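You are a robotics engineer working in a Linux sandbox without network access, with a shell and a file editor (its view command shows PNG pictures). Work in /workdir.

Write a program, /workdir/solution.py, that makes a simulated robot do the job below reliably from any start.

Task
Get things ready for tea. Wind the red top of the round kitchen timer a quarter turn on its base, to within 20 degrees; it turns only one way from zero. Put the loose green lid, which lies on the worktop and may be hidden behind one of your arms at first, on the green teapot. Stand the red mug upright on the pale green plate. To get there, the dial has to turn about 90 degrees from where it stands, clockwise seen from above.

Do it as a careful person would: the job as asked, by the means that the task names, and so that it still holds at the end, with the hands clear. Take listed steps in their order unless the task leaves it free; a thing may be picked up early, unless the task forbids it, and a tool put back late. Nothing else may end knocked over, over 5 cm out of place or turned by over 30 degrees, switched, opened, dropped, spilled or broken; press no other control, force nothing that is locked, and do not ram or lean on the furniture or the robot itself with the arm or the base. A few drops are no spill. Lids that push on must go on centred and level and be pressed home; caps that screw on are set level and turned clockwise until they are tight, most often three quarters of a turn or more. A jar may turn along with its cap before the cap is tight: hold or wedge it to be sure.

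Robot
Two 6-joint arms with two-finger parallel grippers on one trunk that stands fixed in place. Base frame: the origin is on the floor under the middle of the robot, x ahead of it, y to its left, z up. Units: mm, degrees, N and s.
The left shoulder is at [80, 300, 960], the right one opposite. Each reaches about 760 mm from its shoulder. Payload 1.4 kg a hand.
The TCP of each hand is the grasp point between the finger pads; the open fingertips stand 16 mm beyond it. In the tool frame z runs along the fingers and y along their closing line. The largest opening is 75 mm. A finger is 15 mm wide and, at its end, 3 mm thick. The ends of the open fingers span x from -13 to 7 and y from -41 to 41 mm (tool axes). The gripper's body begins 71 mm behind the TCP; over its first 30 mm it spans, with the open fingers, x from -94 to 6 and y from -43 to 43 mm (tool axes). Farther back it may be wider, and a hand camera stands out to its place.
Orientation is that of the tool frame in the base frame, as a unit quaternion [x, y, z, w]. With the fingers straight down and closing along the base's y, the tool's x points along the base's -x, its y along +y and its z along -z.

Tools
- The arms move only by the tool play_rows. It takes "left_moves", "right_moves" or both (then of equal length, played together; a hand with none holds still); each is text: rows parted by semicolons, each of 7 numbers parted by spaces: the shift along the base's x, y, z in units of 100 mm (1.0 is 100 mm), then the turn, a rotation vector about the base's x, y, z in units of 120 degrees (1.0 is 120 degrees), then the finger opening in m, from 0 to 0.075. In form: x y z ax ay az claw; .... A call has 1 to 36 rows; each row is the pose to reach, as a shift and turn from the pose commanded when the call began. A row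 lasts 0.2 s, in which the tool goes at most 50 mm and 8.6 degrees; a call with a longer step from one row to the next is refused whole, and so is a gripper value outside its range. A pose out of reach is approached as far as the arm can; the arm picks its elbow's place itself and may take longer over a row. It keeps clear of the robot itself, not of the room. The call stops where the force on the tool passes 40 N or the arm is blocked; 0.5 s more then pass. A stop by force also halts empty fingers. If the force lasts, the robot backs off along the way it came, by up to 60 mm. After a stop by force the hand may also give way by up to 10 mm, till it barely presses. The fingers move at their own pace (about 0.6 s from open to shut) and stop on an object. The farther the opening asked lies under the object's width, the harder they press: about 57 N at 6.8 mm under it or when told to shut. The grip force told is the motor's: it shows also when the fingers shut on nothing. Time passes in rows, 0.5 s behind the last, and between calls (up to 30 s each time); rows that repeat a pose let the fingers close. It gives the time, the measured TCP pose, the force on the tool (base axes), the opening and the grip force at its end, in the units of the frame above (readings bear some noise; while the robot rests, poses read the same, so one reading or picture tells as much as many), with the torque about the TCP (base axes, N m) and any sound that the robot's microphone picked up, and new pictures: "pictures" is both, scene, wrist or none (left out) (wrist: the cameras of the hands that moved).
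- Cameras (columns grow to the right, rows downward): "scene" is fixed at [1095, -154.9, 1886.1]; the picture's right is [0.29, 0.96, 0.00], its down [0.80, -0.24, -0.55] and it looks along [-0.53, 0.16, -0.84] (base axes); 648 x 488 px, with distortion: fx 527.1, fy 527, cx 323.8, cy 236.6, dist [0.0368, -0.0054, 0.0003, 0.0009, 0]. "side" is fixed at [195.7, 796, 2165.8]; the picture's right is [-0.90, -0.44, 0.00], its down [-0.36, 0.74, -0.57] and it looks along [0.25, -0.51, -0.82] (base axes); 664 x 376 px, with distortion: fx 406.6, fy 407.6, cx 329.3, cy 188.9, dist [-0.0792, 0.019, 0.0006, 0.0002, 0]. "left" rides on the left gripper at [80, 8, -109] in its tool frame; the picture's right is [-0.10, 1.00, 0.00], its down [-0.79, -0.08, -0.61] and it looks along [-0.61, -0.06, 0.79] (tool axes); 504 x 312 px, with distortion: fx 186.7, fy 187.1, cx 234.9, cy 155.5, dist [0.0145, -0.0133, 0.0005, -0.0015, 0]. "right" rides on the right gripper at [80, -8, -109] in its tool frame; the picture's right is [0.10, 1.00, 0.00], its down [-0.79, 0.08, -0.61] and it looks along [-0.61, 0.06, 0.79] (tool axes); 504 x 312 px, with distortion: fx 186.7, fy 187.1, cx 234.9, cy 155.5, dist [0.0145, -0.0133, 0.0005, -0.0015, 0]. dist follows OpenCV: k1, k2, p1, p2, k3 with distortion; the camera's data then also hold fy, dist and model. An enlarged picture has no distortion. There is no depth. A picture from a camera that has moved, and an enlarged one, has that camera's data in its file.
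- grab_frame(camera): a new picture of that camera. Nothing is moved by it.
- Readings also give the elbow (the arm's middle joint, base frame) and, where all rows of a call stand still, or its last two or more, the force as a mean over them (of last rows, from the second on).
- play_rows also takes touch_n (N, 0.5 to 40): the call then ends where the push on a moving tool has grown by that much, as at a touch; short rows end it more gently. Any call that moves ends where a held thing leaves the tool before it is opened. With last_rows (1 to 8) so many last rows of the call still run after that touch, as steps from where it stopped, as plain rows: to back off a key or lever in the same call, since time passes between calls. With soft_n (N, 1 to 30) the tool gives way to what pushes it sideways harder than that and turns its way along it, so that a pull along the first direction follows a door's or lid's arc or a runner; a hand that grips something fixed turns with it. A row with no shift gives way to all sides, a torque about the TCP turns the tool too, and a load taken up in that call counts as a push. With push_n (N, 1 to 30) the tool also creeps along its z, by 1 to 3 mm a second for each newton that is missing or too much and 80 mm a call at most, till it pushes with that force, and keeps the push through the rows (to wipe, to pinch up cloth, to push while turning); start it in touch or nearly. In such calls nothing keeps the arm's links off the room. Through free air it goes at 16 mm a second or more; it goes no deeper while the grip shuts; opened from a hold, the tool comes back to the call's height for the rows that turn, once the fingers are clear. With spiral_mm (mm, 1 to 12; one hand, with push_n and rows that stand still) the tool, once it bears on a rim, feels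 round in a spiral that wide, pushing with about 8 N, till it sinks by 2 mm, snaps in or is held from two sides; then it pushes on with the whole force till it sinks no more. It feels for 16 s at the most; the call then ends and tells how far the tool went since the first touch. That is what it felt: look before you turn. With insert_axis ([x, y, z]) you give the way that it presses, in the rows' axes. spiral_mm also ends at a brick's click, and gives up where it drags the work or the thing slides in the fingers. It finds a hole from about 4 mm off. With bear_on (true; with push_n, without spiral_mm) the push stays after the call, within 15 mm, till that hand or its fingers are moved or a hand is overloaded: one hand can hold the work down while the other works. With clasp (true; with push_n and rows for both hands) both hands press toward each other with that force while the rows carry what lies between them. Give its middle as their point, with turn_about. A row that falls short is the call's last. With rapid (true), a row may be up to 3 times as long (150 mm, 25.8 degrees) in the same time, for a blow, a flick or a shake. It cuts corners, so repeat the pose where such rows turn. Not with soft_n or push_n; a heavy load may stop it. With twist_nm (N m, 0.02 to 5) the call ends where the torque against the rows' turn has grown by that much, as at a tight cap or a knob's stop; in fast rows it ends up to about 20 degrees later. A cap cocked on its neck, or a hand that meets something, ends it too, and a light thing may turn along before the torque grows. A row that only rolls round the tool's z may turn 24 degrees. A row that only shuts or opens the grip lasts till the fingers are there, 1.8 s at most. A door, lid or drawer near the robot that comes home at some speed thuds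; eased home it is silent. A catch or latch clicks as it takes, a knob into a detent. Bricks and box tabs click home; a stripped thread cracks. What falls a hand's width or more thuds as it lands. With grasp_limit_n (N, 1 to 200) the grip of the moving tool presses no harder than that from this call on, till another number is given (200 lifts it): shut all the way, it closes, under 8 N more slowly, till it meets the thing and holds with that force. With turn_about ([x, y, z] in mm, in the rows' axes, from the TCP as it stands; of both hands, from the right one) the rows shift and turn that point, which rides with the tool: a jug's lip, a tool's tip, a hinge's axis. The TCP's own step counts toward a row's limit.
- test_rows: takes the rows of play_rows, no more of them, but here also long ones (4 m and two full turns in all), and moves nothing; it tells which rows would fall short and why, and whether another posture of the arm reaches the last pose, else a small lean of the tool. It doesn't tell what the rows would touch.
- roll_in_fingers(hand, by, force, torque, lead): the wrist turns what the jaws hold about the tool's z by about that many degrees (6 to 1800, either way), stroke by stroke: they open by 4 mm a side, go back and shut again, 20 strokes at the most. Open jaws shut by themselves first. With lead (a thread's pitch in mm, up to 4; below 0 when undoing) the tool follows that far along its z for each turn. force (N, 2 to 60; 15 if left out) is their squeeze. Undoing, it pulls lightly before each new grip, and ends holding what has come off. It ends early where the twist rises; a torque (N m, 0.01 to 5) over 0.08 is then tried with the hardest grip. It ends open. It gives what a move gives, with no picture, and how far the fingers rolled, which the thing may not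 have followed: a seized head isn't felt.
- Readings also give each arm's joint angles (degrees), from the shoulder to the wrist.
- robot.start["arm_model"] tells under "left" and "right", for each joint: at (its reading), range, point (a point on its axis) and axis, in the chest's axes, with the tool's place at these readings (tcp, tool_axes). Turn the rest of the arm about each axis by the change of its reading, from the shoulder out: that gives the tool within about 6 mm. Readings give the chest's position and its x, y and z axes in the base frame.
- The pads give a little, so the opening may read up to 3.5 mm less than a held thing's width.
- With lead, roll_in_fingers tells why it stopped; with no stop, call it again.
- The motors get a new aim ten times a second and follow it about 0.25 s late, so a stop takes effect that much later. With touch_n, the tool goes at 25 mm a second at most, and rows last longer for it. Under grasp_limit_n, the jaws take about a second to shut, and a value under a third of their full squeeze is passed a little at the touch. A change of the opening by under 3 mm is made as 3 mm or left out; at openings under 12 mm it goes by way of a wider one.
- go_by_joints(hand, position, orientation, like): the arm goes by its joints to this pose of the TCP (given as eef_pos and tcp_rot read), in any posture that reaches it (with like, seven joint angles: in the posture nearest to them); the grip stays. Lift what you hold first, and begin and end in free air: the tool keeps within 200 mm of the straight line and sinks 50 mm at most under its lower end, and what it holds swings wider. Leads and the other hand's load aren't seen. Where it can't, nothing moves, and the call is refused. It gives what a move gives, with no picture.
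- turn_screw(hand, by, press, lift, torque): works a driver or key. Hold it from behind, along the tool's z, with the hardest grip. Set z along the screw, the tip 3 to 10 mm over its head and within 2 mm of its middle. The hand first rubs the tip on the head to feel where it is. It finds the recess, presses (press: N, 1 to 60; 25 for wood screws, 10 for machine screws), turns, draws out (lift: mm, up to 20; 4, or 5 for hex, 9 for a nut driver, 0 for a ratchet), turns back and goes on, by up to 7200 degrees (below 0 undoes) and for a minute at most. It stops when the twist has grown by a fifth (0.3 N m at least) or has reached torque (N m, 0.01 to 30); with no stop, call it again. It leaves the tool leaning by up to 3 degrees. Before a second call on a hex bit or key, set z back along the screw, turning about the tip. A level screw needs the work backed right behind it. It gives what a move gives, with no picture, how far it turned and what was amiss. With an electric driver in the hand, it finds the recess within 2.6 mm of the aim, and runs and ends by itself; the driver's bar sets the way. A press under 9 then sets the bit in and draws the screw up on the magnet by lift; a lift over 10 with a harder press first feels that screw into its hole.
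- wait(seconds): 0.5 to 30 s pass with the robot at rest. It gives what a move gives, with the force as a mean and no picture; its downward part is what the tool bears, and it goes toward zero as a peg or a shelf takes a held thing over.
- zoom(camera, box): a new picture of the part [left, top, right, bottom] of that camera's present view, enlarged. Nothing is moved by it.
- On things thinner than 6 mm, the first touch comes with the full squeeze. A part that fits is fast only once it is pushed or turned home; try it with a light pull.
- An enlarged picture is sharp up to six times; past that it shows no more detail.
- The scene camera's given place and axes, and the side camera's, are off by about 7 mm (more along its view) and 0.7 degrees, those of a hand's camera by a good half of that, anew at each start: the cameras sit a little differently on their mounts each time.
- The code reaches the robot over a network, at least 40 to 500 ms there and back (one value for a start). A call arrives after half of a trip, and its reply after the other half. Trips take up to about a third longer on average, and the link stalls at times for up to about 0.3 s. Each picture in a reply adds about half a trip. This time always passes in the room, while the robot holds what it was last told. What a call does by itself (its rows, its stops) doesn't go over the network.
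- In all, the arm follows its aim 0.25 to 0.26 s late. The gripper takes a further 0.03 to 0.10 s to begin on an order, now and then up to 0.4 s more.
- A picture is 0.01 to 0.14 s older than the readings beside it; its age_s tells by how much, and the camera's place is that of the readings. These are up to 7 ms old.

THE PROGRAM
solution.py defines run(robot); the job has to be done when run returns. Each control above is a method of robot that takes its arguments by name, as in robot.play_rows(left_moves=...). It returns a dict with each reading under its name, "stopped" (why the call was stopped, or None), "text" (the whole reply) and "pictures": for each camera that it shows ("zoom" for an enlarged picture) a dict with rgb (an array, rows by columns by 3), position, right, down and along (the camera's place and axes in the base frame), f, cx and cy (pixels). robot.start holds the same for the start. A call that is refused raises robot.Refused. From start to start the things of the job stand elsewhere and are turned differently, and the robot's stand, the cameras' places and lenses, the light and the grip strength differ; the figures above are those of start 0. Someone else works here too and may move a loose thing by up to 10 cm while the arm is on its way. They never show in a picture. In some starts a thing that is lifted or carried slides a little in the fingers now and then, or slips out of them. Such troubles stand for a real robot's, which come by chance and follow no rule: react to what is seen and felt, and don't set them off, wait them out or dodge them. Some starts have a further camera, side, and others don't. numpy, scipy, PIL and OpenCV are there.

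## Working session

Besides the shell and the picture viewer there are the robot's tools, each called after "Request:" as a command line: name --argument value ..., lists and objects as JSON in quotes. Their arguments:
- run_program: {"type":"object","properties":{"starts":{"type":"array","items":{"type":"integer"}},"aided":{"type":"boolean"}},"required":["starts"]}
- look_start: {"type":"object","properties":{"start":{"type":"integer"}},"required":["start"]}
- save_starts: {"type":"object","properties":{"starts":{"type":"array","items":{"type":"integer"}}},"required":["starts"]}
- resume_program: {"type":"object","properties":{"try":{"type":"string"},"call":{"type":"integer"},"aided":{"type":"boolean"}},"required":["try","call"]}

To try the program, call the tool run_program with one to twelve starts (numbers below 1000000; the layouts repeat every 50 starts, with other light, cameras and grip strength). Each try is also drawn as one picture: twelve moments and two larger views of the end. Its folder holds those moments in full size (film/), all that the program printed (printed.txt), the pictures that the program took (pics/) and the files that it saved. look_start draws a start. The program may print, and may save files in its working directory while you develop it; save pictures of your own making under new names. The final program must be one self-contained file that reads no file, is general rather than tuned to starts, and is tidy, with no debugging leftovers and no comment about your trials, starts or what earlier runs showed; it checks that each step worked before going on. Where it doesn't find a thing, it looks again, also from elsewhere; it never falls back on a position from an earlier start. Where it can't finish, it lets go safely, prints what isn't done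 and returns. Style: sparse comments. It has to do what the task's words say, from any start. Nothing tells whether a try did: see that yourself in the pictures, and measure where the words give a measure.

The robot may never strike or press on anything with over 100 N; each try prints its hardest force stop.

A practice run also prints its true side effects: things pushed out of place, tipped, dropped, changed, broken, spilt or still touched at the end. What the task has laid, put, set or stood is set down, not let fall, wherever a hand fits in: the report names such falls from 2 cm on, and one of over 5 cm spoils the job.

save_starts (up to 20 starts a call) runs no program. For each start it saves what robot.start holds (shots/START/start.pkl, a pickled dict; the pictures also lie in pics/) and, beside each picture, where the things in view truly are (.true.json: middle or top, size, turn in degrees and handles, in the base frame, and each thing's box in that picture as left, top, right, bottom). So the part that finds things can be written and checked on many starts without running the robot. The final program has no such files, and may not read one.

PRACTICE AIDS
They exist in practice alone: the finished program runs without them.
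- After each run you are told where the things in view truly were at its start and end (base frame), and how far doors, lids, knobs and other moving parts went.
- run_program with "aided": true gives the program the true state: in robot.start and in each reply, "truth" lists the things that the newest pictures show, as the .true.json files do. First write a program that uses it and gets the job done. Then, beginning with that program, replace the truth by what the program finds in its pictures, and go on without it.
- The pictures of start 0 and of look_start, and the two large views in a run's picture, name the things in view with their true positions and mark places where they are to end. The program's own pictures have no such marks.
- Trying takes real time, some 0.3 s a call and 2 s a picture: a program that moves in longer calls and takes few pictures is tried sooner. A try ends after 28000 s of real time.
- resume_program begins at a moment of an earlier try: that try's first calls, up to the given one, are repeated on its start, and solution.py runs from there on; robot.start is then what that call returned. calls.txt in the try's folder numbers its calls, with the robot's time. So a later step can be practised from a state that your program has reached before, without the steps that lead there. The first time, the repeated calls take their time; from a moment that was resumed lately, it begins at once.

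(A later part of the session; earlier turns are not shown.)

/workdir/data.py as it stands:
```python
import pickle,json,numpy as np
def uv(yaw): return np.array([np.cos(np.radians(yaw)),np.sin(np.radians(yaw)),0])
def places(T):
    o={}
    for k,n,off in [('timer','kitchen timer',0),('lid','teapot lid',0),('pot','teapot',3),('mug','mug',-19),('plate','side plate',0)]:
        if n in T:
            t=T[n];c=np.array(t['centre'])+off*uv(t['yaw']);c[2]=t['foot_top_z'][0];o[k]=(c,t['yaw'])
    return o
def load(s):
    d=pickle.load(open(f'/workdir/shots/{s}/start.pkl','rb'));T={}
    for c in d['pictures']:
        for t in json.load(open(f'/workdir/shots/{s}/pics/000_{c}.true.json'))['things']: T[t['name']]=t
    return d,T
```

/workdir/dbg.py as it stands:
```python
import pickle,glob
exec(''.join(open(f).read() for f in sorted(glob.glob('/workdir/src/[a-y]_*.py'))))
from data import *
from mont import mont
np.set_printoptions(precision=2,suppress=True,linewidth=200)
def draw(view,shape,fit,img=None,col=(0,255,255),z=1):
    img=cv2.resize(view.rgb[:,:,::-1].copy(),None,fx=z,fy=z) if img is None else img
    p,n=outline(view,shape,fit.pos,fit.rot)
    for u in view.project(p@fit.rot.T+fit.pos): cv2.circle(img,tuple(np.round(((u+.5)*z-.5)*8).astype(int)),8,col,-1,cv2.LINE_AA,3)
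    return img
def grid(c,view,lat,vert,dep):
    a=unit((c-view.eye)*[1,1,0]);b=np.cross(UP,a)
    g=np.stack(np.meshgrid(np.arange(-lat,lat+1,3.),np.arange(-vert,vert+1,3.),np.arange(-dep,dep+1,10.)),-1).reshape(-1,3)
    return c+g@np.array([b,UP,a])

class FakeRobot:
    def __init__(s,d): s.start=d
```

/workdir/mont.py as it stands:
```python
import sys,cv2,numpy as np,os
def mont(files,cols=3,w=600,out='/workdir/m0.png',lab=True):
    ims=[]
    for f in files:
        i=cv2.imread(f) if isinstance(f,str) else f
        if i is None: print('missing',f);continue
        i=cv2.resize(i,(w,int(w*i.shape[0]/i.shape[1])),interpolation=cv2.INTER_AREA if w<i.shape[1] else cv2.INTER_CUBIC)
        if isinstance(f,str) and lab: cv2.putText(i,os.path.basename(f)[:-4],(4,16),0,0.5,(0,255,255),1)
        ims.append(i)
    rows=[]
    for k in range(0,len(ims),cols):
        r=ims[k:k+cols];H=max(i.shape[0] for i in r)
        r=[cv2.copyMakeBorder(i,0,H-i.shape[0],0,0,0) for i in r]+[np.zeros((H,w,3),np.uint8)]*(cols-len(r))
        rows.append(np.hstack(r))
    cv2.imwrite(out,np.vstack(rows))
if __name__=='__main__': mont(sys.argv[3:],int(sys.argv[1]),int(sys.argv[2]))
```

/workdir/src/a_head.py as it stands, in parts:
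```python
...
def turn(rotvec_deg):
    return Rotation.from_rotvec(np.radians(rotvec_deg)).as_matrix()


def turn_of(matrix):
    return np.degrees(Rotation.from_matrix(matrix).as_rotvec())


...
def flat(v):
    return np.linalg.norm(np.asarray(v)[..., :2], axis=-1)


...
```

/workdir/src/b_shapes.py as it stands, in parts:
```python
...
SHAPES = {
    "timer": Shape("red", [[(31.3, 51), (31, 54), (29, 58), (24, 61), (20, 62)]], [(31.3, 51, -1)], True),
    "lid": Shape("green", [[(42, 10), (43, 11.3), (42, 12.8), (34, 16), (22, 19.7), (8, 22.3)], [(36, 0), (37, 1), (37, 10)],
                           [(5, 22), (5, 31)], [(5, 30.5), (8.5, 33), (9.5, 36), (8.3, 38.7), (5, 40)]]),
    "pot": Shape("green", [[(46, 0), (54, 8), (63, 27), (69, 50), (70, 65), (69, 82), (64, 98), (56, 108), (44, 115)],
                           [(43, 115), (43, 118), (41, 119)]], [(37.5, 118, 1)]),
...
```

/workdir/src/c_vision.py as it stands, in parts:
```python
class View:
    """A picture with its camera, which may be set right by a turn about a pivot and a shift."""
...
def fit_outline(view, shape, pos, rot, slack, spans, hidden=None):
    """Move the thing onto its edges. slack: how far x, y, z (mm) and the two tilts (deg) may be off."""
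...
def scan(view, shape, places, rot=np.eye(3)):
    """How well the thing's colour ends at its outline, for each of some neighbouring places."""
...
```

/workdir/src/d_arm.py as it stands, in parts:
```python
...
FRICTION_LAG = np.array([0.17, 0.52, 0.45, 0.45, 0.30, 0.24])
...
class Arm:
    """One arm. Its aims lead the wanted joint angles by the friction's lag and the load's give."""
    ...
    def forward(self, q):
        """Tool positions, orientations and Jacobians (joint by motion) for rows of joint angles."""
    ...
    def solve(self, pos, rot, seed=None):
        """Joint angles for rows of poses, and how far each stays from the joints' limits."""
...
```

Request:
run_program --starts '[1,2,8,17]' --aided true

```text
start 1: the program ran to its end; ended at 106 s after 62 calls; force stops 0; side effects: none; picture: runs/012_start1/film.png
truly, at the start (base frame, mm): dial middle [530.0, -64.0, 948.0], turned to 0.0 degrees (shut 0.0, open 355.0); teapot lid middle [565.0, -491.0, 920.0], turned 46.0 degrees; teapot middle [492.0, -256.0, 959.0], turned -137.0 degrees; mug middle [502.0, 68.0, 947.0], turned -33.0 degrees; side plate middle [445.0, 397.0, 910.0], turned 79.0 degrees; kitchen timer middle [530.0, -64.0, 917.0], turned 82.0 degrees; sponge middle [725.0, -284.0, 914.0]
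truly, at the end (base frame, mm): dial middle [530.0, -64.0, 948.0], turned to 0.0 degrees (shut 0.0, open 355.0); teapot lid middle [565.0, -491.0, 920.0], turned 46.0 degrees; teapot middle [474.0, -203.0, 959.0], turned -137.0 degrees; mug middle [502.0, 68.0, 947.0], turned -33.0 degrees; side plate middle [445.0, 397.0, 910.0], turned 79.0 degrees; kitchen timer middle [530.0, -64.0, 917.0], turned 82.0 degrees
truly, parts that move: dial turns from 0 (shut) to 355 (open) degrees: 0 at the start, 0 to 0 on the way, 0 at the end; top drawer slides from 0 (shut) to 475 (open) mm: 0 at the start, 0 to 0 on the way, 0 at the end; spray rocker turns from 12 (shut) to 0 (open) degrees: 0 at the start, 0 to 0 on the way, 0 at the end; spray head slides from 0 (shut) to 150 (open) mm: -0 at the start, -0 to -0 on the way, -0 at the end; pause button slides from 3 (shut) to 0 (open) mm: -0 at the start, -0 to -0 on the way, -0 at the end
) 426.8
left 2 [ 507.61  -53.44 1011.83] err [-0.41  0.54 -6.53] [-0.04  0.44  0.29  0.06 -0.15 -0.14] None 50.5
left 2 [ 513.33  -54.96 1013.27] err [-0.03 -0.84  2.63] [ 0.07  0.05 -0.59  0.44  0.05  0.11] None 51.5
left 16 [448.76 -60.8  957.  ] err [-1.86  1.7  -1.2 ] [ 0.03 -0.39  0.77 -0.11 -0.02  0.12] None 55.4
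left timer [104 110] (313, 504, 3) 527.6
left 19 [ 298.4  299.4 1110.3] err [-1.5 -1.1  0.3] [ 0.43 -0.54  0.28 -0.05  0.36  0.5 ] None 60.1
right 15 [ 530.  -64. 1032.] err [1.  0.6 5.3] [ 0.07 -0.36 -0.14 -0.39  0.19 -0.06] None 63.8
right timer [169 104] (313, 504, 3) 556.8
right 12 [ 510.48  -68.36 1007.  ] err [-3.68 -0.84 -3.3 ] [ 0.22 -0.28  0.78  0.19  0.3   0.06] None 67.0
right timer [137 148] (313, 504, 3) 395.1
right 2 [ 514.32  -72.21 1012.28] err [-0.82 -1.49 -1.18] [-0.05 -0.11  0.29  0.08  0.12 -0.21] None 68.4
right 2 [ 514.23  -70.56 1010.42] err [-0.13  0.46  1.18] [-0.03 -0.12 -0.04 -0.   -0.26  0.02] None 69.5
right 15 [448.98 -57.31 957.  ] err [-2.98 -1.69 -3.4 ] [ 0.13 -0.17  0.81 -0.01  0.23  0.26] None 73.2
right timer [102 108] (313, 504, 3) 542.1
right 16 [ 489.81 -258.05 1089.  ] err [-1.11  0.15 -1.2 ] [ 0.07 -0.13  0.31  0.01  0.17  0.24] None 77.3
right pot [263 123] (313, 504, 3) 355.3
right 10 [ 475.16 -271.67 1064.  ] err [-0.66 -1.03  2.  ] [-0.11 -0.09 -0.36  0.39  0.09 -0.04] None 80.1
right pot [209 155] (313, 504, 3) 376.3
right 2 [ 472.2  -271.05 1068.11] err [-0.3  -0.25 -2.01] [-0.09  0.35 -0.13  0.34 -0.15 -0.06] None 81.4
right 2 [ 478.9  -275.11 1070.73] err [-0.    0.01 -0.13] [-0.06 -0.17  0.33 -0.32 -0.11  0.2 ] None 82.5
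right 14 [ 402.82 -340.72 1014.  ] err [-0.72 -1.18 -3.7 ] [-0.29  0.28  0.47 -0.17 -0.19 -0.45] None 86.0
right pot [147 149] (313, 504, 3) 390.5
right 18 [ 565. -491. 1010.] err [-0.9 -3.6  0. ] [-0.36  0.1  -0.16  0.03  0.07 -0.07] None 90.5
right lid [170 109] (313, 504, 3) 535.0
right 15 [ 546.4  -483.64  985.  ] err [-0.   -0.46  0.2 ] [ 0.07 -0.12  0.23 -0.3   0.38  0.08] None 94.3
right lid [166 139] (313, 504, 3) 420.2
right 2 [ 542.61 -485.84  984.7 ] err [ 1.49 -1.16 -0.7 ] [ 0.01  0.4  -0.4  -0.04  0.2  -0.05] None 95.7
right 2 [ 544.3  -488.48  987.28] err [-1.9  -0.12 -2.48] [-0.04  0.    0.3   0.17  0.08 -0.22] None 96.8
right 21 [ 476.8 -520.5  955. ] err [-1.4 -1.5 -1.7] [-0.3  -0.14  0.78 -0.9  -0.21 -0.28] None 101.6
right lid [121  90] (313, 504, 3) 643.8
right 16 [ 300.4 -299.2 1110.1] err [-1.3 -0.6  0.4] [-0.42 -0.58  0.34 -0.17 -0.45 -0.18] None 105.7

start 2: the program ran to its end; ended at 108 s after 54 calls; force stops 0; side effects: none; picture: runs/012_start2/film.png
truly, at the start (base frame, mm): dial middle [536.0, 157.0, 948.0], turned to 0.0 degrees (shut 0.0, open 355.0); teapot lid middle [664.0, -357.0, 920.0], turned -98.0 degrees; teapot middle [637.0, -90.0, 959.0], turned 110.0 degrees; mug middle [655.0, 222.0, 947.0], turned 93.0 degrees; side plate middle [580.0, 471.0, 910.0], turned 163.0 degrees; kitchen timer middle [536.0, 157.0, 917.0], turned 28.0 degrees
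truly, at the end (base frame, mm): dial middle [536.0, 157.0, 948.0], turned to 0.0 degrees (shut 0.0, open 355.0); teapot lid middle [664.0, -357.0, 920.0], turned -98.0 degrees; teapot middle [637.0, -90.0, 959.0], turned 110.0 degrees; mug middle [633.0, 273.0, 947.0], turned 95.0 degrees; side plate middle [580.0, 471.0, 910.0], turned 163.0 degrees; kitchen timer middle [536.0, 157.0, 917.0], turned 28.0 degrees
truly, parts that move: dial turns from 0 (shut) to 355 (open) degrees: 0 at the start, 0 to 0 on the way, 0 at the end; spray rocker turns from 12 (shut) to 0 (open) degrees: 0 at the start, 0 to 0 on the way, 0 at the end; spray head slides from 0 (shut) to 150 (open) mm: -0 at the start, -0 to -0 on the way, -0 at the end; tap spout turns from -29 (shut) to 75 (open) degrees: -29.3 at the start, -29.3 to -29.3 on the way, -29.3 at the end; strainer knob slides from 0 (shut) to 4 (open) mm: 0 at the start, 0 to 0 on the way, 0 at the end
313, 504, 3) 392.4
left 2 [ 638.25  213.1  1044.3 ] err [-1.15 -1.4   0.1 ] [ 0.14 -0.13  0.11  0.15  0.01  0.18] None 43.0
left 2 [ 635.86  206.63 1047.38] err [-0.16  0.17 -0.88] [ 0.    0.01  0.11 -0.01  0.15  0.36] None 44.4
left 16 [573.85 168.78 990.  ] err [-4.05  0.42 -3.4 ] [ 0.18 -0.33  0.99  0.16  0.25  0.22] None 48.7
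left mug [116 139] (313, 504, 3) 418.4
left 22 [ 536.  157. 1032.] err [-1.2  0.5 -1.9] [-0.16 -0.33  1.   -0.75 -0.38  0.07] None 54.7
left timer [174 111] (313, 504, 3) 526.1
left 17 [ 516.56  161.7  1007.  ] err [-0.86 -0.6  -3.  ] [ 0.16 -0.18  0.98 -0.9   0.22  0.16] None 59.9
left timer [141 146] (313, 504, 3) 400.7
left 2 [ 521.26  165.25 1009.9 ] err [-0.86 -1.45 -0.  ] [ 0.33 -0.08  0.1  -0.    0.47  0.35] None 61.9
left 2 [ 511.78  165.86 1005.81] err [ 0.22 -0.06 -0.51] [ 0.01  0.24 -0.32  0.33  0.01 -0.  ] None 63.2
left 11 [455.71 169.78 957.  ] err [-0.21  1.42 -0.2 ] [-0.29 -0.18  0.28 -0.21 -0.29  0.02] None 66.5
left timer [107 114] (313, 504, 3) 513.8
left 8 [ 365.   300.7 1110.8] err [ 0.5 -0.  -0.6] [-0.32 -0.16  0.41 -0.51 -0.62 -0.12] None 69.8
right 14 [ 635.97  -87.18 1088.99] err [-1.77  1.08  5.11] [ 0.07  0.12 -1.31  0.96 -0.33 -0.17] None 74.7
right pot [334 112] (313, 504, 3) 277.6
right 13 [ 616.21  -84.09 1064.  ] err [-0.61  0.39  1.4 ] [ 0.05 -0.57  0.85 -0.48  0.01  0.26] None 78.9
right pot [268 142] (313, 504, 3) 348.5
right 2 [ 619.49  -85.2  1063.78] err [-1.19  0.7   1.32] [ 0.1  -1.38  2.47 -1.32 -0.05  0.07] None 80.9
right 2 [ 612.27  -87.42 1064.9 ] err [  1.53   0.52 -14.6 ] [-0.03  0.87  1.11 -0.55 -0.06 -0.11] None 82.4
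right 13 [ 517.01 -102.94 1014.  ] err [-1.41  0.84  2.1 ] [ 0.13 -0.43  0.25 -0.06 -0.06  0.12] None 85.9
right pot [142 144] (313, 504, 3) 406.7
right 17 [ 664. -357. 1010.] err [-1.8 -1.   4.3] [-0.17 -0.33 -0.38  0.64 -0.26 -0.17] None 90.9
right lid [187  98] (313, 504, 3) 500.3
right 12 [ 644.  -356.3  985. ] err [-2.6  1.  -3.2] [ 0.01 -0.62  1.63 -0.53 -0.2   0.03] None 95.0
right lid [159 137] (313, 504, 3) 427.1
right 2 [ 643.12 -353.68  991.15] err [-0.62 -0.12 -3.15] [-0.1   0.07  0.44 -0.13 -0.32 -0.15] None 97.0
right 2 [ 645.76 -357.89  986.73] err [1.74 0.19 2.07] [ 0.02  0.03 -0.26 -0.28 -0.05  0.02] None 98.3
right 20 [ 589.38 -412.53  954.99] err [-0.98 -0.47  1.41] [-0.15 -0.41  0.51 -0.29 -0.29 -0.29] None 103.3
right lid [120  91] (313, 504, 3) 643.1
right 14 [ 365.4 -298.1 1109.7] err [0.9 0.5 0.4] [ 0.12  0.13 -0.09 -0.14  0.05 -0.03] None 107.7

start 8: the program ran to its end; ended at 78 s after 44 calls; force stops 0; side effects: none; picture: runs/012_start8/film.png
truly, at the start (base frame, mm): dial middle [645.0, 38.0, 948.0], turned to 0.0 degrees (shut 0.0, open 355.0); teapot lid middle [713.0, -376.0, 920.0], turned -82.0 degrees; teapot middle [672.0, -150.0, 959.0], turned -3.0 degrees; mug middle [580.0, 211.0, 947.0], turned -176.0 degrees; side plate middle [611.0, 501.0, 910.0], turned -110.0 degrees; kitchen timer middle [645.0, 38.0, 917.0], turned -31.0 degrees
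truly, at the end (base frame, mm): dial middle [645.0, 38.0, 948.0], turned to 0.0 degrees (shut 0.0, open 355.0); teapot lid middle [713.0, -376.0, 920.0], turned -82.0 degrees; teapot middle [672.0, -150.0, 959.0], turned -3.0 degrees; mug middle [580.0, 211.0, 947.0], turned -176.0 degrees; side plate middle [611.0, 501.0, 910.0], turned -110.0 degrees; kitchen timer middle [645.0, 38.0, 917.0], turned -31.0 degrees
truly, parts that move: dial turns from 0 (shut) to 355 (open) degrees: 0 at the start, 0 to 0 on the way, 0 at the end; toaster browning dial turns from 0 (shut) to 250 (open) degrees: 100 at the start, 100 to 100 on the way, 100 at the end; spray rocker turns from 12 (shut) to 0 (open) degrees: 0 at the start, 0 to 0 on the way, 0 at the end; spray head slides from 0 (shut) to 150 (open) mm: -0 at the start, -0 to -0 on the way, -0 at the end
02 -0.4  -0.55  0.25 -0.07  0.09] None 15.1
left plate [378  95] (313, 504, 3) 243.9
left 21 [ 551.    501.55 1020.  ] err [-0.3   1.15  4.4 ] [-0.19 -0.09 -0.7   0.4  -0.24 -0.13] None 20.3
left plate [240 141] (313, 504, 3) 391.6
left 2 [ 548.18  498.05 1020.54] err [ 0.22  0.95 -4.44] [-0.15  0.72 -0.4   0.3  -0.18  0.1 ] None 21.6
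left 2 [ 547.57  504.94 1026.46] err [ 0.83 -0.14  4.74] [ 0.03  0.34 -1.56  0.88 -0.08  0.03] None 22.7
left 17 [ 523.09  481.72 1000.  ] err [-1.29 -0.02 -4.7 ] [ 0.    0.17  0.54 -0.24  0.24  0.21] None 26.8
left plate [240 123] (313, 504, 3) 391.7
left 18 [ 598.95  212.33 1065.  ] err [-1.45 -1.13  2.7 ] [ 0.12 -0.03 -0.64  0.73 -0.03  0.06] None 31.4
left mug [187 117] (313, 504, 3) 499.0
left 10 [ 579.35  216.29 1040.  ] err [-0.95  0.31  3.2 ] [ 0.03 -0.45  0.12  0.02  0.16  0.09] None 34.3
left mug [149 152] (313, 504, 3) 384.7
left 2 [ 577.28  212.79 1041.57] err [-1.08  1.21 -0.37] [-0.14 -0.02 -0.01  0.34 -0.07  0.02] None 35.7
left 2 [ 575.32  220.47 1040.87] err [ 0.18 -0.27 -4.47] [-0.03  0.56 -0.15  0.24 -0.16  0.04] None 36.8
left 17 [511.67 194.93 989.99] err [ 0.43  0.37 -0.19] [-0.1  -0.04  0.19 -0.35 -0.1   0.08] None 40.9
left mug [124 151] (313, 504, 3) 387.9
left 18 [ 645.   38. 1032.] err [ 0.  -0.6  1. ] [ 0.04 -0.14  0.17 -0.23 -0.03 -0.03] None 45.5
left timer [185 106] (313, 504, 3) 506.4
left 12 [ 625.41   42.03 1007.  ] err [-0.61  0.27  1.5 ] [ 0.01 -0.37  0.42 -0.25 -0.   -0.12] None 48.9
left timer [154 136] (313, 504, 3) 430.0
left 2 [ 627.49   38.79 1005.62] err [-0.59 -0.79  2.28] [ 0.07 -0.23  0.01 -0.   -0.1  -0.14] None 50.3
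left 2 [ 629.1    40.77 1007.82] err [ 0.1  -0.17  1.78] [ 0.04 -0.08 -0.13  0.03  0.13  0.09] None 51.4
left 16 [568.96  66.77 957.  ] err [-2.56 -0.17 -2.9 ] [ 0.1  -0.2   0.84 -0.43 -0.08  0.1 ] None 55.2
left timer [106 113] (313, 504, 3) 518.0
left 16 [ 366.3  298.3 1109.9] err [-1.1 -1.9  1.1] [ 0.32 -0.14 -0.2   0.34 -0.05  0.09] None 59.4
right 16 [ 713. -376. 1010.] err [1.3 1.8 9.9] [ 0.15 -0.89  0.4  -0.94 -0.14 -0.25] None 65.3
right lid [232  82] (313, 504, 3) 403.3
right 17 [ 696.18 -365.17  985.  ] err [-0.48  0.27  4.1 ] [ 0.06  0.58 -2.03  1.33  0.15  0.11] None 69.7
right lid [179 129] (313, 504, 3) 452.2
right 16 [ 624.72 -346.73  955.  ] err [-0.52  2.23 -2.3 ] [ 0.21 -0.07  0.63 -0.53 -0.06 -0.11] None 74.0
right lid [118  90] (313, 504, 3) 650.4
right 14 [ 366.5 -301.2 1110.1] err [-0.8 -0.5  0.3] [-0.49 -0.27  0.17 -0.05 -0.81 -0.32] None 77.7

start 17: the program ran to its end; ended at 73 s after 46 calls; force stops 0; side effects: none; picture: runs/012_start17/film.png
truly, at the start (base frame, mm): dial middle [561.0, 131.0, 948.0], turned to 0.0 degrees (shut 0.0, open 355.0); teapot lid middle [708.0, -344.0, 920.0], turned -180.0 degrees; teapot middle [671.0, -99.0, 959.0], turned 6.0 degrees; mug middle [686.0, 213.0, 947.0], turned 59.0 degrees; side plate middle [622.0, 424.0, 910.0], turned -9.0 degrees; kitchen timer middle [561.0, 131.0, 917.0], turned 96.0 degrees
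truly, at the end (base frame, mm): dial middle [561.0, 131.0, 948.0], turned to 0.0 degrees (shut 0.0, open 355.0); teapot lid middle [708.0, -344.0, 920.0], turned -180.0 degrees; teapot middle [671.0, -99.0, 959.0], turned 6.0 degrees; mug middle [686.0, 213.0, 947.0], turned 59.0 degrees; side plate middle [622.0, 424.0, 910.0], turned -9.0 degrees; kitchen timer middle [561.0, 131.0, 917.0], turned 96.0 degrees
truly, parts that move: dial turns from 0 (shut) to 355 (open) degrees: 0 at the start, 0 to 0 on the way, 0 at the end; spray rocker turns from 12 (shut) to 0 (open) degrees: 0 at the start, 0 to 0 on the way, 0 at the end; spray head slides from 0 (shut) to 150 (open) mm: -0 at the start, -0 to -0 on the way, -0 at the end; pause button slides from 3 (shut) to 0 (open) mm: -0 at the start, -0 to -0 on the way, -0 at the end; tap spout turns from -29 (shut) to 75 (open) degrees: -29.3 at the start, -29.3 to -29.3 on the way, -29.3 at the end
2] (313, 504, 3) 347.5
left 2 [ 572.3   454.77 1027.19] err [-0.1   0.13  0.41] [-0.05  0.33 -0.7   0.6  -0.13 -0.03] None 18.9
left 2 [ 565.6   455.86 1025.03] err [ 1.5  -0.16 -5.63] [ 0.12  0.73 -0.13 -0.1   0.15  0.25] None 19.9
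left 13 [ 532.53  433.76 1000.  ] err [ 0.57 -0.06  1.1 ] [ 0.11 -0.16  0.09 -0.27  0.3   0.27] None 23.2
left plate [217 134] (313, 504, 3) 434.4
left 16 [ 676.19  196.72 1064.99] err [-1.79 -1.82  3.91] [ 0.11 -0.32 -0.2   0.31 -0.19  0.41] None 27.4
left mug [221 113] (313, 504, 3) 425.7
left 14 [ 656.53  193.2  1040.  ] err [0.27 1.5  3.9 ] [-0.16 -0.45  0.23 -0.36 -0.01  0.15] None 31.0
left mug [188 140] (313, 504, 3) 417.7
left 2 [ 658.11  194.33 1045.81] err [-0.11  0.47  0.69] [-0.03 -0.21  0.31 -0.26  0.   -0.17] None 32.4
left 2 [ 660.9   193.57 1044.66] err [-0.2   0.33  1.54] [-0.01  0.14 -0.63  0.53  0.08  0.1 ] None 33.4
left 15 [590.92 222.12 990.  ] err [-0.82 -0.02 -1.2 ] [-0.03 -0.1   0.38 -0.21 -0.16 -0.13] None 37.1
left mug [120 145] (313, 504, 3) 401.3
left 16 [ 561.  131. 1032.] err [-0.2  0.1  4.1] [ 0.04 -0.25 -0.36  0.26  0.16  0.16] None 41.2
left timer [160 108] (313, 504, 3) 540.6
left 11 [ 541.06  129.18 1006.99] err [-2.06  0.12 -0.59] [ 0.   -0.17  0.22  0.31 -0.26 -0.11] None 44.2
left timer [131 149] (313, 504, 3) 390.3
left 2 [ 545.7   130.01 1007.92] err [-0.7   0.09 -0.02] [ 0.01 -0.19  0.3  -0.09 -0.01  0.13] None 45.5
left 2 [ 543.69  128.31 1007.33] err [-0.59  0.09 -1.63] [-0.06  0.11  0.04  0.14 -0.28 -0.17] None 46.6
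left 14 [482.05 111.61 957.  ] err [-1.45  0.39 -0.6 ] [ 0.02 -0.47  0.84 -0.56 -0.05  0.19] None 50.0
left timer [103 109] (313, 504, 3) 537.0
left 13 [ 364.5  299.1 1111. ] err [-0.2  0.6  1.3] [-0.28 -0.37  0.24 -0.37 -0.33 -0.1 ] None 53.5
right 16 [ 708. -344. 1010.] err [-0.8 -1.5  8.1] [-0.1  -1.05  0.72 -0.57  0.23  0.31] None 59.4
right lid [223  86] (313, 504, 3) 419.5
right 15 [ 690.09 -335.07  985.  ] err [-3.69 -0.73 -1.7 ] [-0.07 -1.17  2.3  -0.76 -0.03  0.04] None 63.4
right lid [176 137] (313, 504, 3) 426.2
right 2 [ 690.23 -334.54  990.58] err [-1.53 -1.26 -0.08] [-0.14 -0.56  0.98 -0.31 -0.11  0.09] None 64.7
right 2 [ 694.95 -335.67  985.03] err [-2.55  0.07  2.47] [ 0.   -1.07  1.42 -0.34 -0.03  0.05] None 65.7
right 16 [ 630.75 -292.22  955.  ] err [0.75 0.42 0.7 ] [ 0.07 -0.12  0.3  -0.61  0.15  0.01] None 69.6
right lid [121  91] (313, 504, 3) 636.6
right 14 [ 363.9 -299.1 1110.3] err [ 0.9 -0.  -0.5] [ 0.14 -0.07  0.34 -0.53  0.33  0.23] None 73.3
```

```bash
cd /workdir && cat > t6.py <<'E'
from dbg import *
for s in (2,8):
    rec=pickle.load(open(f'runs/012_start{s}/rec.pkl','rb'));d,T=load(s);arms={h:Arm(FakeRobot(d),h) for h in ('left','right')}
    for h,q0,path,aim,q,F in rec:
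        A=arms[h];P=np.vstack([q0,path]);dq=np.diff(P,axis=0)
        # length of last monotone run
        last=[]
        for j in range(6):
            sg=np.sign(dq[-1,j]);k=len(dq)
            while k>0 and np.sign(dq[k-1,j])==sg:k-=1
            last.append(dq[k:,j].sum())
        p=A.forward(q)[0][0]
        print(s,h[0],'r%4.0f q3%4.0f'%(flat(p-A.points[0]),q[2]),' '.join('%6.1f:%5.2f'%(a,b) for a,b in zip(last,aim-q)),F)
E
python3 t6.py
```

```text
2 l r 306 q3  86    0.0:-0.10   -9.4:-0.36   -7.6:-1.01   17.0: 0.28    0.0:-0.11    0.0:-0.09 [ 0.2  0.7 -2.6]
2 l r 305 q3 111   -0.3:-0.20  -44.7:-0.20   24.3: 0.29  -34.8:-0.32    0.3:-0.10    0.2:-0.23 [ 1.2 -0.2  2.3]
2 r r 306 q3  86   -0.0: 0.09   -9.4:-0.80   -7.5:-0.46   17.0: 0.28    0.0: 0.11   -0.0:-0.04 [ 0.4 -0.3 -1.3]
2 r r 306 q3 110    0.3: 0.16  -45.0:-0.42   24.5: 0.38  -35.0:-0.56    0.0: 0.25    0.2: 0.07 [ 0.  -1.2 -0.7]
2 l r 516 q3  54    0.0:-0.27   62.0: 1.37    0.0:-1.81    0.0: 1.27    0.0:-0.27    0.0:-0.29 [-7.  -2.1 -4.7]
2 l r 487 q3  94    0.0:-0.13   13.0: 0.97    0.0:-0.52    0.0: 0.35    0.0:-0.26    0.0:-0.17 [-5.8 -2.7 -2.1]
2 l r 489 q3  93    0.8: 0.22    0.9: 0.71   -1.4:-1.01    0.7: 0.67    0.6: 0.37    0.6: 0.37 [-8.4 -3.1 -3.6]
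2 l r 484 q3  94   -0.4:-0.22   -1.2:-0.81    0.7: 0.75    0.4:-0.07   -0.3:-0.33   -0.2:-0.20 [5.2 1.3 0.8]
2 l r 479 q3  78    0.0: 0.07   24.6: 0.58    0.0:-0.13    0.0:-0.01    0.0: 0.10    0.0:-0.12 [-8.   1.4 -3.9]
2 l r 607 q3  44    0.0: 0.06   29.8: 0.67    0.0:-0.24    0.0: 0.53    0.0:-0.19    0.0:-0.21 [-8.   1.2 -2.6]
2 l r 581 q3  53    0.0:-0.29    7.0: 1.16    0.0:-1.02    0.0: 0.87    0.0:-0.21    0.0:-0.20 [ 5.7 -0.4  3.7]
2 l r 584 q3  50   -0.6:-0.31    1.3: 0.65   -3.6:-0.56    1.9: 0.30   -0.3:-0.31   -0.3:-0.42 [-9.5 -0.3 -5.1]
2 l r 583 q3  50    0.7: 0.17   -0.2:-0.31   -0.3:-0.56    0.3: 0.46    0.6: 0.15    0.3:-0.12 [ 6.8 -0.6  2.9]
2 l r 526 q3  68    0.0:-0.01   14.0: 0.85    0.0:-0.54    0.0: 0.29    0.0: 0.05    0.0: 0.02 [-9.4  4.8 -3. ]
2 l r 496 q3  83    0.0:-0.01   11.0: 0.85    0.0:-0.55    0.0: 0.30    0.0: 0.08    0.0:-0.31 [-0.9  1.2  0.6]
2 l r 477 q3  94    0.0: 0.01   14.0: 0.70    0.0:-0.53    0.0: 0.45    0.0: 0.08    0.0: 0.08 [-2.7  0.7 -0.8]
2 l r 480 q3  91   -0.9:-0.50    0.9: 0.60   -2.6:-0.55    1.7: 0.45   -0.7:-0.77   -0.7:-0.59 [-5.5  0.4 -1.8]
2 l r 472 q3  94   -0.0:-0.18   -1.9:-0.76    3.3: 0.77   -1.4:-0.78   -0.2:-0.31   -0.1:-0.24 [ 6.2 -1.6  2.7]
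2 l r 416 q3 129    4.5: 0.46  -15.0:-0.34   34.9: 0.17  -30.5:-0.24    8.0: 0.59    4.4: 0.22 [3.3 0.1 0.4]
2 l r 306 q3 111  -21.4: 0.15  -25.2:-0.36  -18.9:-0.86   45.4: 0.96   -9.9: 0.32   -6.5:-0.12 [-0.2 -1.  -2.3]
2 r r 613 q3  32    0.0: 0.10   72.5: 0.40    0.0: 0.86    0.0:-0.51    0.0: 0.03    0.0:-0.07 [2.8 0.6 2.9]
2 r r 596 q3  27    0.0: 0.12    7.0: 1.09    0.0:-1.30    0.0: 0.93    0.0: 0.29    0.0:-0.02 [-6.4 -3.8 -3.5]
2 r r 599 q3  25   -0.3:-0.27    2.8: 1.90   -5.1:-2.92    2.4: 1.77   -0.2:-0.25   -0.5:-0.31 [-3.9 -1.7 -1.7]
2 r r 593 q3  34    0.1:-0.04   -4.2:-1.39    7.9:-0.66   -3.3: 0.10    0.2: 0.31    0.0:-0.02 [ 2.4  0.5 -1.8]
2 r r 497 q3  71    0.0:-0.30   10.0: 0.95    0.0: 0.20    0.0:-0.39    0.0:-0.24    0.0:-0.36 [-1.3  0.2  1.3]
2 r r 605 q3  35    0.0:-0.00   34.9: 0.85    0.0:-0.07    0.0:-0.19    0.0:-0.04    0.0:-0.07 [-5.5  0.6  0.1]
2 r r 584 q3  44    0.0:-0.18   12.0: 1.14    0.0:-1.18    0.0: 0.87    0.0:-0.10    0.0:-0.27 [-3.1  0.5 -0.8]
2 r r 585 q3  41    0.3: 0.27    0.8: 0.45   -3.4:-0.89    2.1: 0.58    0.4: 0.62    0.2: 0.35 [-7.9  1.  -3.2]
2 r r 590 q3  40   -0.3:-0.19    0.8: 0.49   -1.0:-0.19   -0.2: 0.04    0.0: 0.35   -0.2:-0.21 [-13.8   2.7  -5.9]
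2 r r 540 q3  71    0.0:-0.02   20.0: 0.93    0.0:-0.06    0.0:-0.16    0.0:-0.01    0.0: 0.05 [ 1.7 -0.7  2.6]
2 r r 306 q3 110   22.1: 0.05  -64.7:-0.65   39.0: 0.54    6.9: 0.59   43.6: 0.25   44.2: 0.27 [ 1.6 -1.3  0.8]
8 l r 308 q3  86   -0.0: 0.02   -9.4:-0.82   -7.6:-0.34   17.0: 0.30    0.0: 0.11   -0.0: 0.02 [-0.3  0.2 -2.2]
8 l r 306 q3 110    0.1:-0.07  -44.7:-0.27   24.7: 0.36  -35.1:-0.68    0.0:-0.13    0.4: 0.30 [3.9 0.9 3.6]
8 r r 307 q3  85    0.0: 0.05   -9.5:-1.11   -7.5: 0.18   17.0:-0.16    0.0: 0.11    0.0: 0.18 [-0.3  0.8 -2.4]
8 r r 306 q3 110   -0.3: 0.04  -45.1:-0.40   25.0: 0.40  -35.5:-0.49    0.5: 0.26    0.3: 0.21 [1.4 1.5 1.6]
8 l r 565 q3  50    0.0:-0.15   68.7: 0.92    0.0: 0.10    0.0: 0.20    0.0: 0.37    0.0: 0.15 [ 5.4 -0.4  4.8]
8 l r 531 q3  47    0.0: 0.02    9.0: 0.61    0.0: 0.25    0.0: 0.05    0.0:-0.06    0.0:-0.11 [2.9 1.3 2. ]
8 l r 527 q3  50    0.4: 0.32   -1.3:-1.24    3.0: 0.85   -1.3:-0.75    0.4: 0.48    0.3: 0.14 [6.1 4.3 3.2]
8 l r 530 q3  44   -0.6:-0.20    0.9: 0.18   -3.8: 1.11    2.4:-0.43   -0.3:-0.22   -0.8:-0.27 [-7.7 -4.5 -4.1]
8 l r 496 q3 103    0.0: 0.17   18.0: 0.35    0.0:-0.09    0.0:-0.21    0.0: 0.06    0.0: 0.03 [-2.3  0.   1. ]
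8 l r 545 q3  53    0.0: 0.05   38.9: 0.55    0.0: 0.19    0.0:-0.28    0.0:-0.27    0.0:-0.30 [-2.7  0.4 -0.5]
8 l r 525 q3  51    0.0: 0.14    6.0: 0.97    0.0:-0.57    0.0: 0.43    0.0: 0.14    0.0: 0.15 [-9.3  1.7 -4.3]
8 l r 523 q3  51    0.4: 0.31    0.1: 0.54    0.1:-0.17    0.1: 0.11    0.1: 0.37    0.3: 0.22 [3.3 1.  1.8]
8 l r 522 q3  53   -0.8:-0.14   -1.1:-1.08    2.0: 0.60   -1.2:-0.69   -0.5:-0.14   -0.7:-0.28 [ 0.2 -1.1 -0.6]
8 l r 464 q3 108    0.0: 0.27   21.0: 0.56    0.0: 0.26    0.0:-0.10    0.0: 0.40    0.0: 0.16 [-0.4 -0.7  2.7]
8 l r 641 q3  33    0.0: 0.13   65.1: 0.66    0.0:-0.62    0.0: 0.68    0.0:-0.27    0.0:-0.21 [-13.2   8.   -5.8]
8 l r 621 q3  56    0.0:-0.18   12.0: 0.89    0.0: 0.03    0.0:-0.20    0.0:-0.30    0.0:-0.12 [-8.7  4.6 -2.4]
8 l r 624 q3  55    0.2: 0.10    1.4: 0.75   -1.9:-0.46    0.7: 0.45    0.2: 0.33    0.2: 0.38 [-11.7   6.6  -3.6]
8 l r 625 q3  53   -0.4:-0.21    0.5: 0.60   -0.9:-0.32    0.6: 0.42   -0.1:-0.21   -0.0: 0.10 [-7.4  3.5 -3. ]
8 l r 558 q3  95    0.0:-0.27   22.0: 0.72    0.0:-0.39    0.0:-0.02    0.0:-0.22    0.0:-0.34 [-0.7 -0.1  0.9]
8 l r 305 q3 110  -25.5:-0.49  -53.9:-0.38   15.6: 0.65   40.9: 0.11   -4.3:-0.25   -2.8:-0.33 [ 1.6 -1.2  3.1]
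8 r r 658 q3  38    0.0:-0.32   80.4: 1.41    0.0:-0.85    0.0: 0.49    0.0:-0.16    0.0: 0.01 [ 5.6 -0.8  3.5]
8 r r 639 q3  22    0.0: 0.11   20.1:-0.06    0.0: 1.58    0.0:-0.88    0.0: 0.15    0.0: 0.13 [-3.6 -0.5  0.6]
8 r r 566 q3  79    0.0:-0.38   19.0: 0.59    0.0:-0.18    0.0: 0.08    0.0:-0.24    0.0:-0.13 [-8.6  0.4 -1.6]
8 r r 306 q3 111    1.5: 0.66  -61.0:-0.25   31.9: 0.28   22.5: 0.50  -12.3: 0.51  -10.7: 0.08 [2.8 1.5 2.3]
```

```bash
cd /workdir && cat > t6.py <<'E'
from dbg import *
from scipy.optimize import least_squares
for s in (1,2,8,17):
    rec=pickle.load(open(f'runs/012_start{s}/rec.pkl','rb'));d,T=load(s);arms={h:Arm(FakeRobot(d),h) for h in ('left','right')}
    for hh,A in arms.items():
        R=[r for r in rec if r[0]==hh];S=[]
        side=np.zeros(6)
        for h,q0,path,aim,q,F in R:
            for ch in np.diff(np.vstack([q0,path]),axis=0): side=np.clip(side+ch/.1,-1,1)
            S.append(side*(np.abs(np.diff(np.vstack([q0,path]),axis=0)).sum(0)>1))
        S=np.array(S);aim=np.array([r[3] for r in R]);q=np.array([r[4] for r in R]);p,r,J=A.forward(aim)
        def res(x):
            qa=A.solve(p+x[:3],r@turn(x[3:6]),aim)[0] 
            return ((qa-q-S*x[6:12]-np.outer(np.ones(len(q)),[0,x[12],x[13],0,0,0]))*(np.abs(S)>.99))
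        A.solve=(lambda pos,rot,seed,A=A:(np.array([Arm.solve(A,a,b,c)[0][0] for a,b,c in zip(pos,rot,seed)]),0))
        o=least_squares(lambda x:np.r_[res(x).ravel(),x[12:]*100],np.r_[np.zeros(6),FRICTION_LAG,0,0],diff_step=None,x_scale=1,loss='soft_l1',f_scale=.2,jac=lambda x:np.stack([(np.r_[res(x+.2*e).ravel(),(x+.2*e)[12:]*100]-np.r_[res(x-.2*e).ravel(),(x-.2*e)[12:]*100])/.4 for e in np.eye(14)],1),max_nfev=10)
        e=res(o.x);print(s,hh,d[hh+'_eef_pos'],o.x[:3],o.x[3:6],'lag',o.x[6:12],'rms',np.sqrt((e**2).sum(0)/(np.abs(S)>.99).sum(0)))
E
python3 t6.py
```

```text
1 left [300.3, 246.5, 884.5] [-0.56 -1.1  -0.75] [ 0.17 -0.02 -0.07] lag [0.23 0.69 0.11 0.23 0.27 0.28] rms [0.1  0.27 0.27 0.22 0.15 0.15]
1 right [300.2, -245.8, 884.3] [-0.56 -0.96 -0.13] [ 0.14 -0.06  0.04] lag [0.09 0.45 0.2  0.23 0.27 0.22] rms [0.22 0.18 0.27 0.24 0.19 0.21]
2 left [398.8, 298.2, 884.5] [-0.61 -0.3  -0.65] [-0.04 -0.09 -0.04] lag [0.12 0.61 0.12 0.16 0.16 0.13] rms [0.2  0.24 0.51 0.4  0.28 0.09]
2 right [396.8, -302.6, 884.2] [-0.91  0.72 -0.31] [-0.25  0.11  0.06] lag [0.09 0.79 0.13 0.32 0.2  0.14] rms [0.09 0.39 0.59 0.43 0.16 0.12]
8 left [397.9, 302.1, 885.0] [0.07 1.03 0.82] [-0.03 -0.05 -0.16] lag [0.13 0.65 0.24 0.29 0.28 0.17] rms [0.27 0.27 0.32 0.25 0.15 0.09]
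8 right [396.8, -297.5, 884.2] [-0.33 -2.9   2.49] [ 0.73 -0.39  0.04] lag [ 0.37  0.62  0.05  0.07 -0.48  0.1 ] rms [0.17 0.43 0.16 0.26 0.75 0.08]
17 left [397.7, 302.9, 885.0] [-0.09  0.47  0.45] [ 0.05 -0.06 -0.15] lag [0.14 0.62 0.26 0.19 0.21 0.09] rms [0.12 0.26 0.29 0.26 0.15 0.07]
17 right [396.0, -302.8, 884.4] [-0.83  0.27  1.06] [ 0.06 -0.24  0.16] lag [0.19 0.74 0.3  0.46 0.41 0.26] rms [0.1  0.24 0.44 0.3  0.12 0.11]
```

```bash
cd /workdir && cat >> dbg.py <<'E'
def zooms(run):
    log=pickle.load(open(run+'/log.pkl','rb'));T={};out=[];state=log[0][2]
    for name,k,r,tag in log:
        for t in r.get('truth',[]): T[t['name']]=t
        if 'left_eef_pos' in r: state=r
        if name=='zoom': out.append(dict(cam=k['camera'],tag=tag,pic=r['pictures']['zoom'],T=dict(T),state=state,start=log[0][2],run=run))
    return out
E
cat > t7.py <<'E'
from dbg import *
import sys
Z=[z for s in (1,2,8,17) for z in zooms(f'runs/012_start{s}') if z['cam']!='scene' and z['tag']==sys.argv[1]]
ims=[];fits=[]
for i,z in enumerate(Z):
    k=z['tag'];v=View(z['pic']);c=places(z['T'])[k][0];sh=SHAPES[k]
    g=grid(c,v,30,30,20);sc=scan(v,sh,g);c0=g[sc.argmax()]
    f=fit_outline(v,sh,c0,np.eye(3),[20,20,20,5,5],[6,4,3,2,2,1.5])
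    print(i,z['run'][-7:],z['cam'][0],'scan %.2f'%sc.max(),c0-c,'fit',f.pos-c,turn_of(f.rot)[:2],'%.2f'%f.support)
    ims.append(draw(v,sh,f,z=1));fits.append((z['pic'],f.pos,f.rot,f.support))
pickle.dump(fits,open(f'fits_{k}.pkl','wb'))
mont(ims,4,490)
E
python3 t7.py lid
```

```text
0 _start1 r scan 1.00 [0. 0. 0.] fit [ 3.5  -1.07  1.52] [ 0.73 -1.65] 0.90
1 _start1 r scan 0.96 [10.43 -0.35 -3.  ] fit [ 5.23 -1.58  3.46] [0.95 1.13] 0.72
2 _start1 r scan 0.93 [20.83  1.45  3.  ] fit [ 1.74 -3.14  4.86] [ 0.6  -0.16] 0.69
3 _start2 r scan 0.80 [ 20.82  10.5  -21.  ] fit [-4.74  5.2  -2.81] [-0.71  2.41] 0.94
4 _start2 r scan 0.87 [-0.07  6.   -9.  ] fit [-4.84  3.95 -2.14] [-1.15  3.41] 0.72
5 _start2 r scan 0.88 [ 13.76  14.82 -12.  ] fit [ 12.26  13.35 -11.41] [-3.73  6.34] 0.52
6 _start8 r scan 0.50 [ 19.84  -3.92 -12.  ] fit [ 2.02 -4.3  -3.73] [-2.29  3.57] 0.97
7 _start8 r scan 0.95 [10.16 -2.4  -9.  ] fit [-0.79  1.08 -2.72] [-1.44  3.22] 0.69
8 _start8 r scan 0.96 [ 0.86  2.88 -6.  ] fit [-0.83  3.12 -2.31] [-1.15  1.75] 0.69
9 start17 r scan 0.54 [ 19.58  -4.06 -18.  ] fit [ 7.11 -2.44 -8.3 ] [-1.83  4.21] 0.91
10 start17 r scan 0.88 [ 19.59  -5.01 -15.  ] fit [ 8.55 -1.56 -9.17] [-1.66  3.69] 0.65
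11 start17 r scan 0.92 [ 10.07  -2.76 -12.  ] fit [ 9.53 -3.46 -8.66] [-2.06  2.59] 0.71
```

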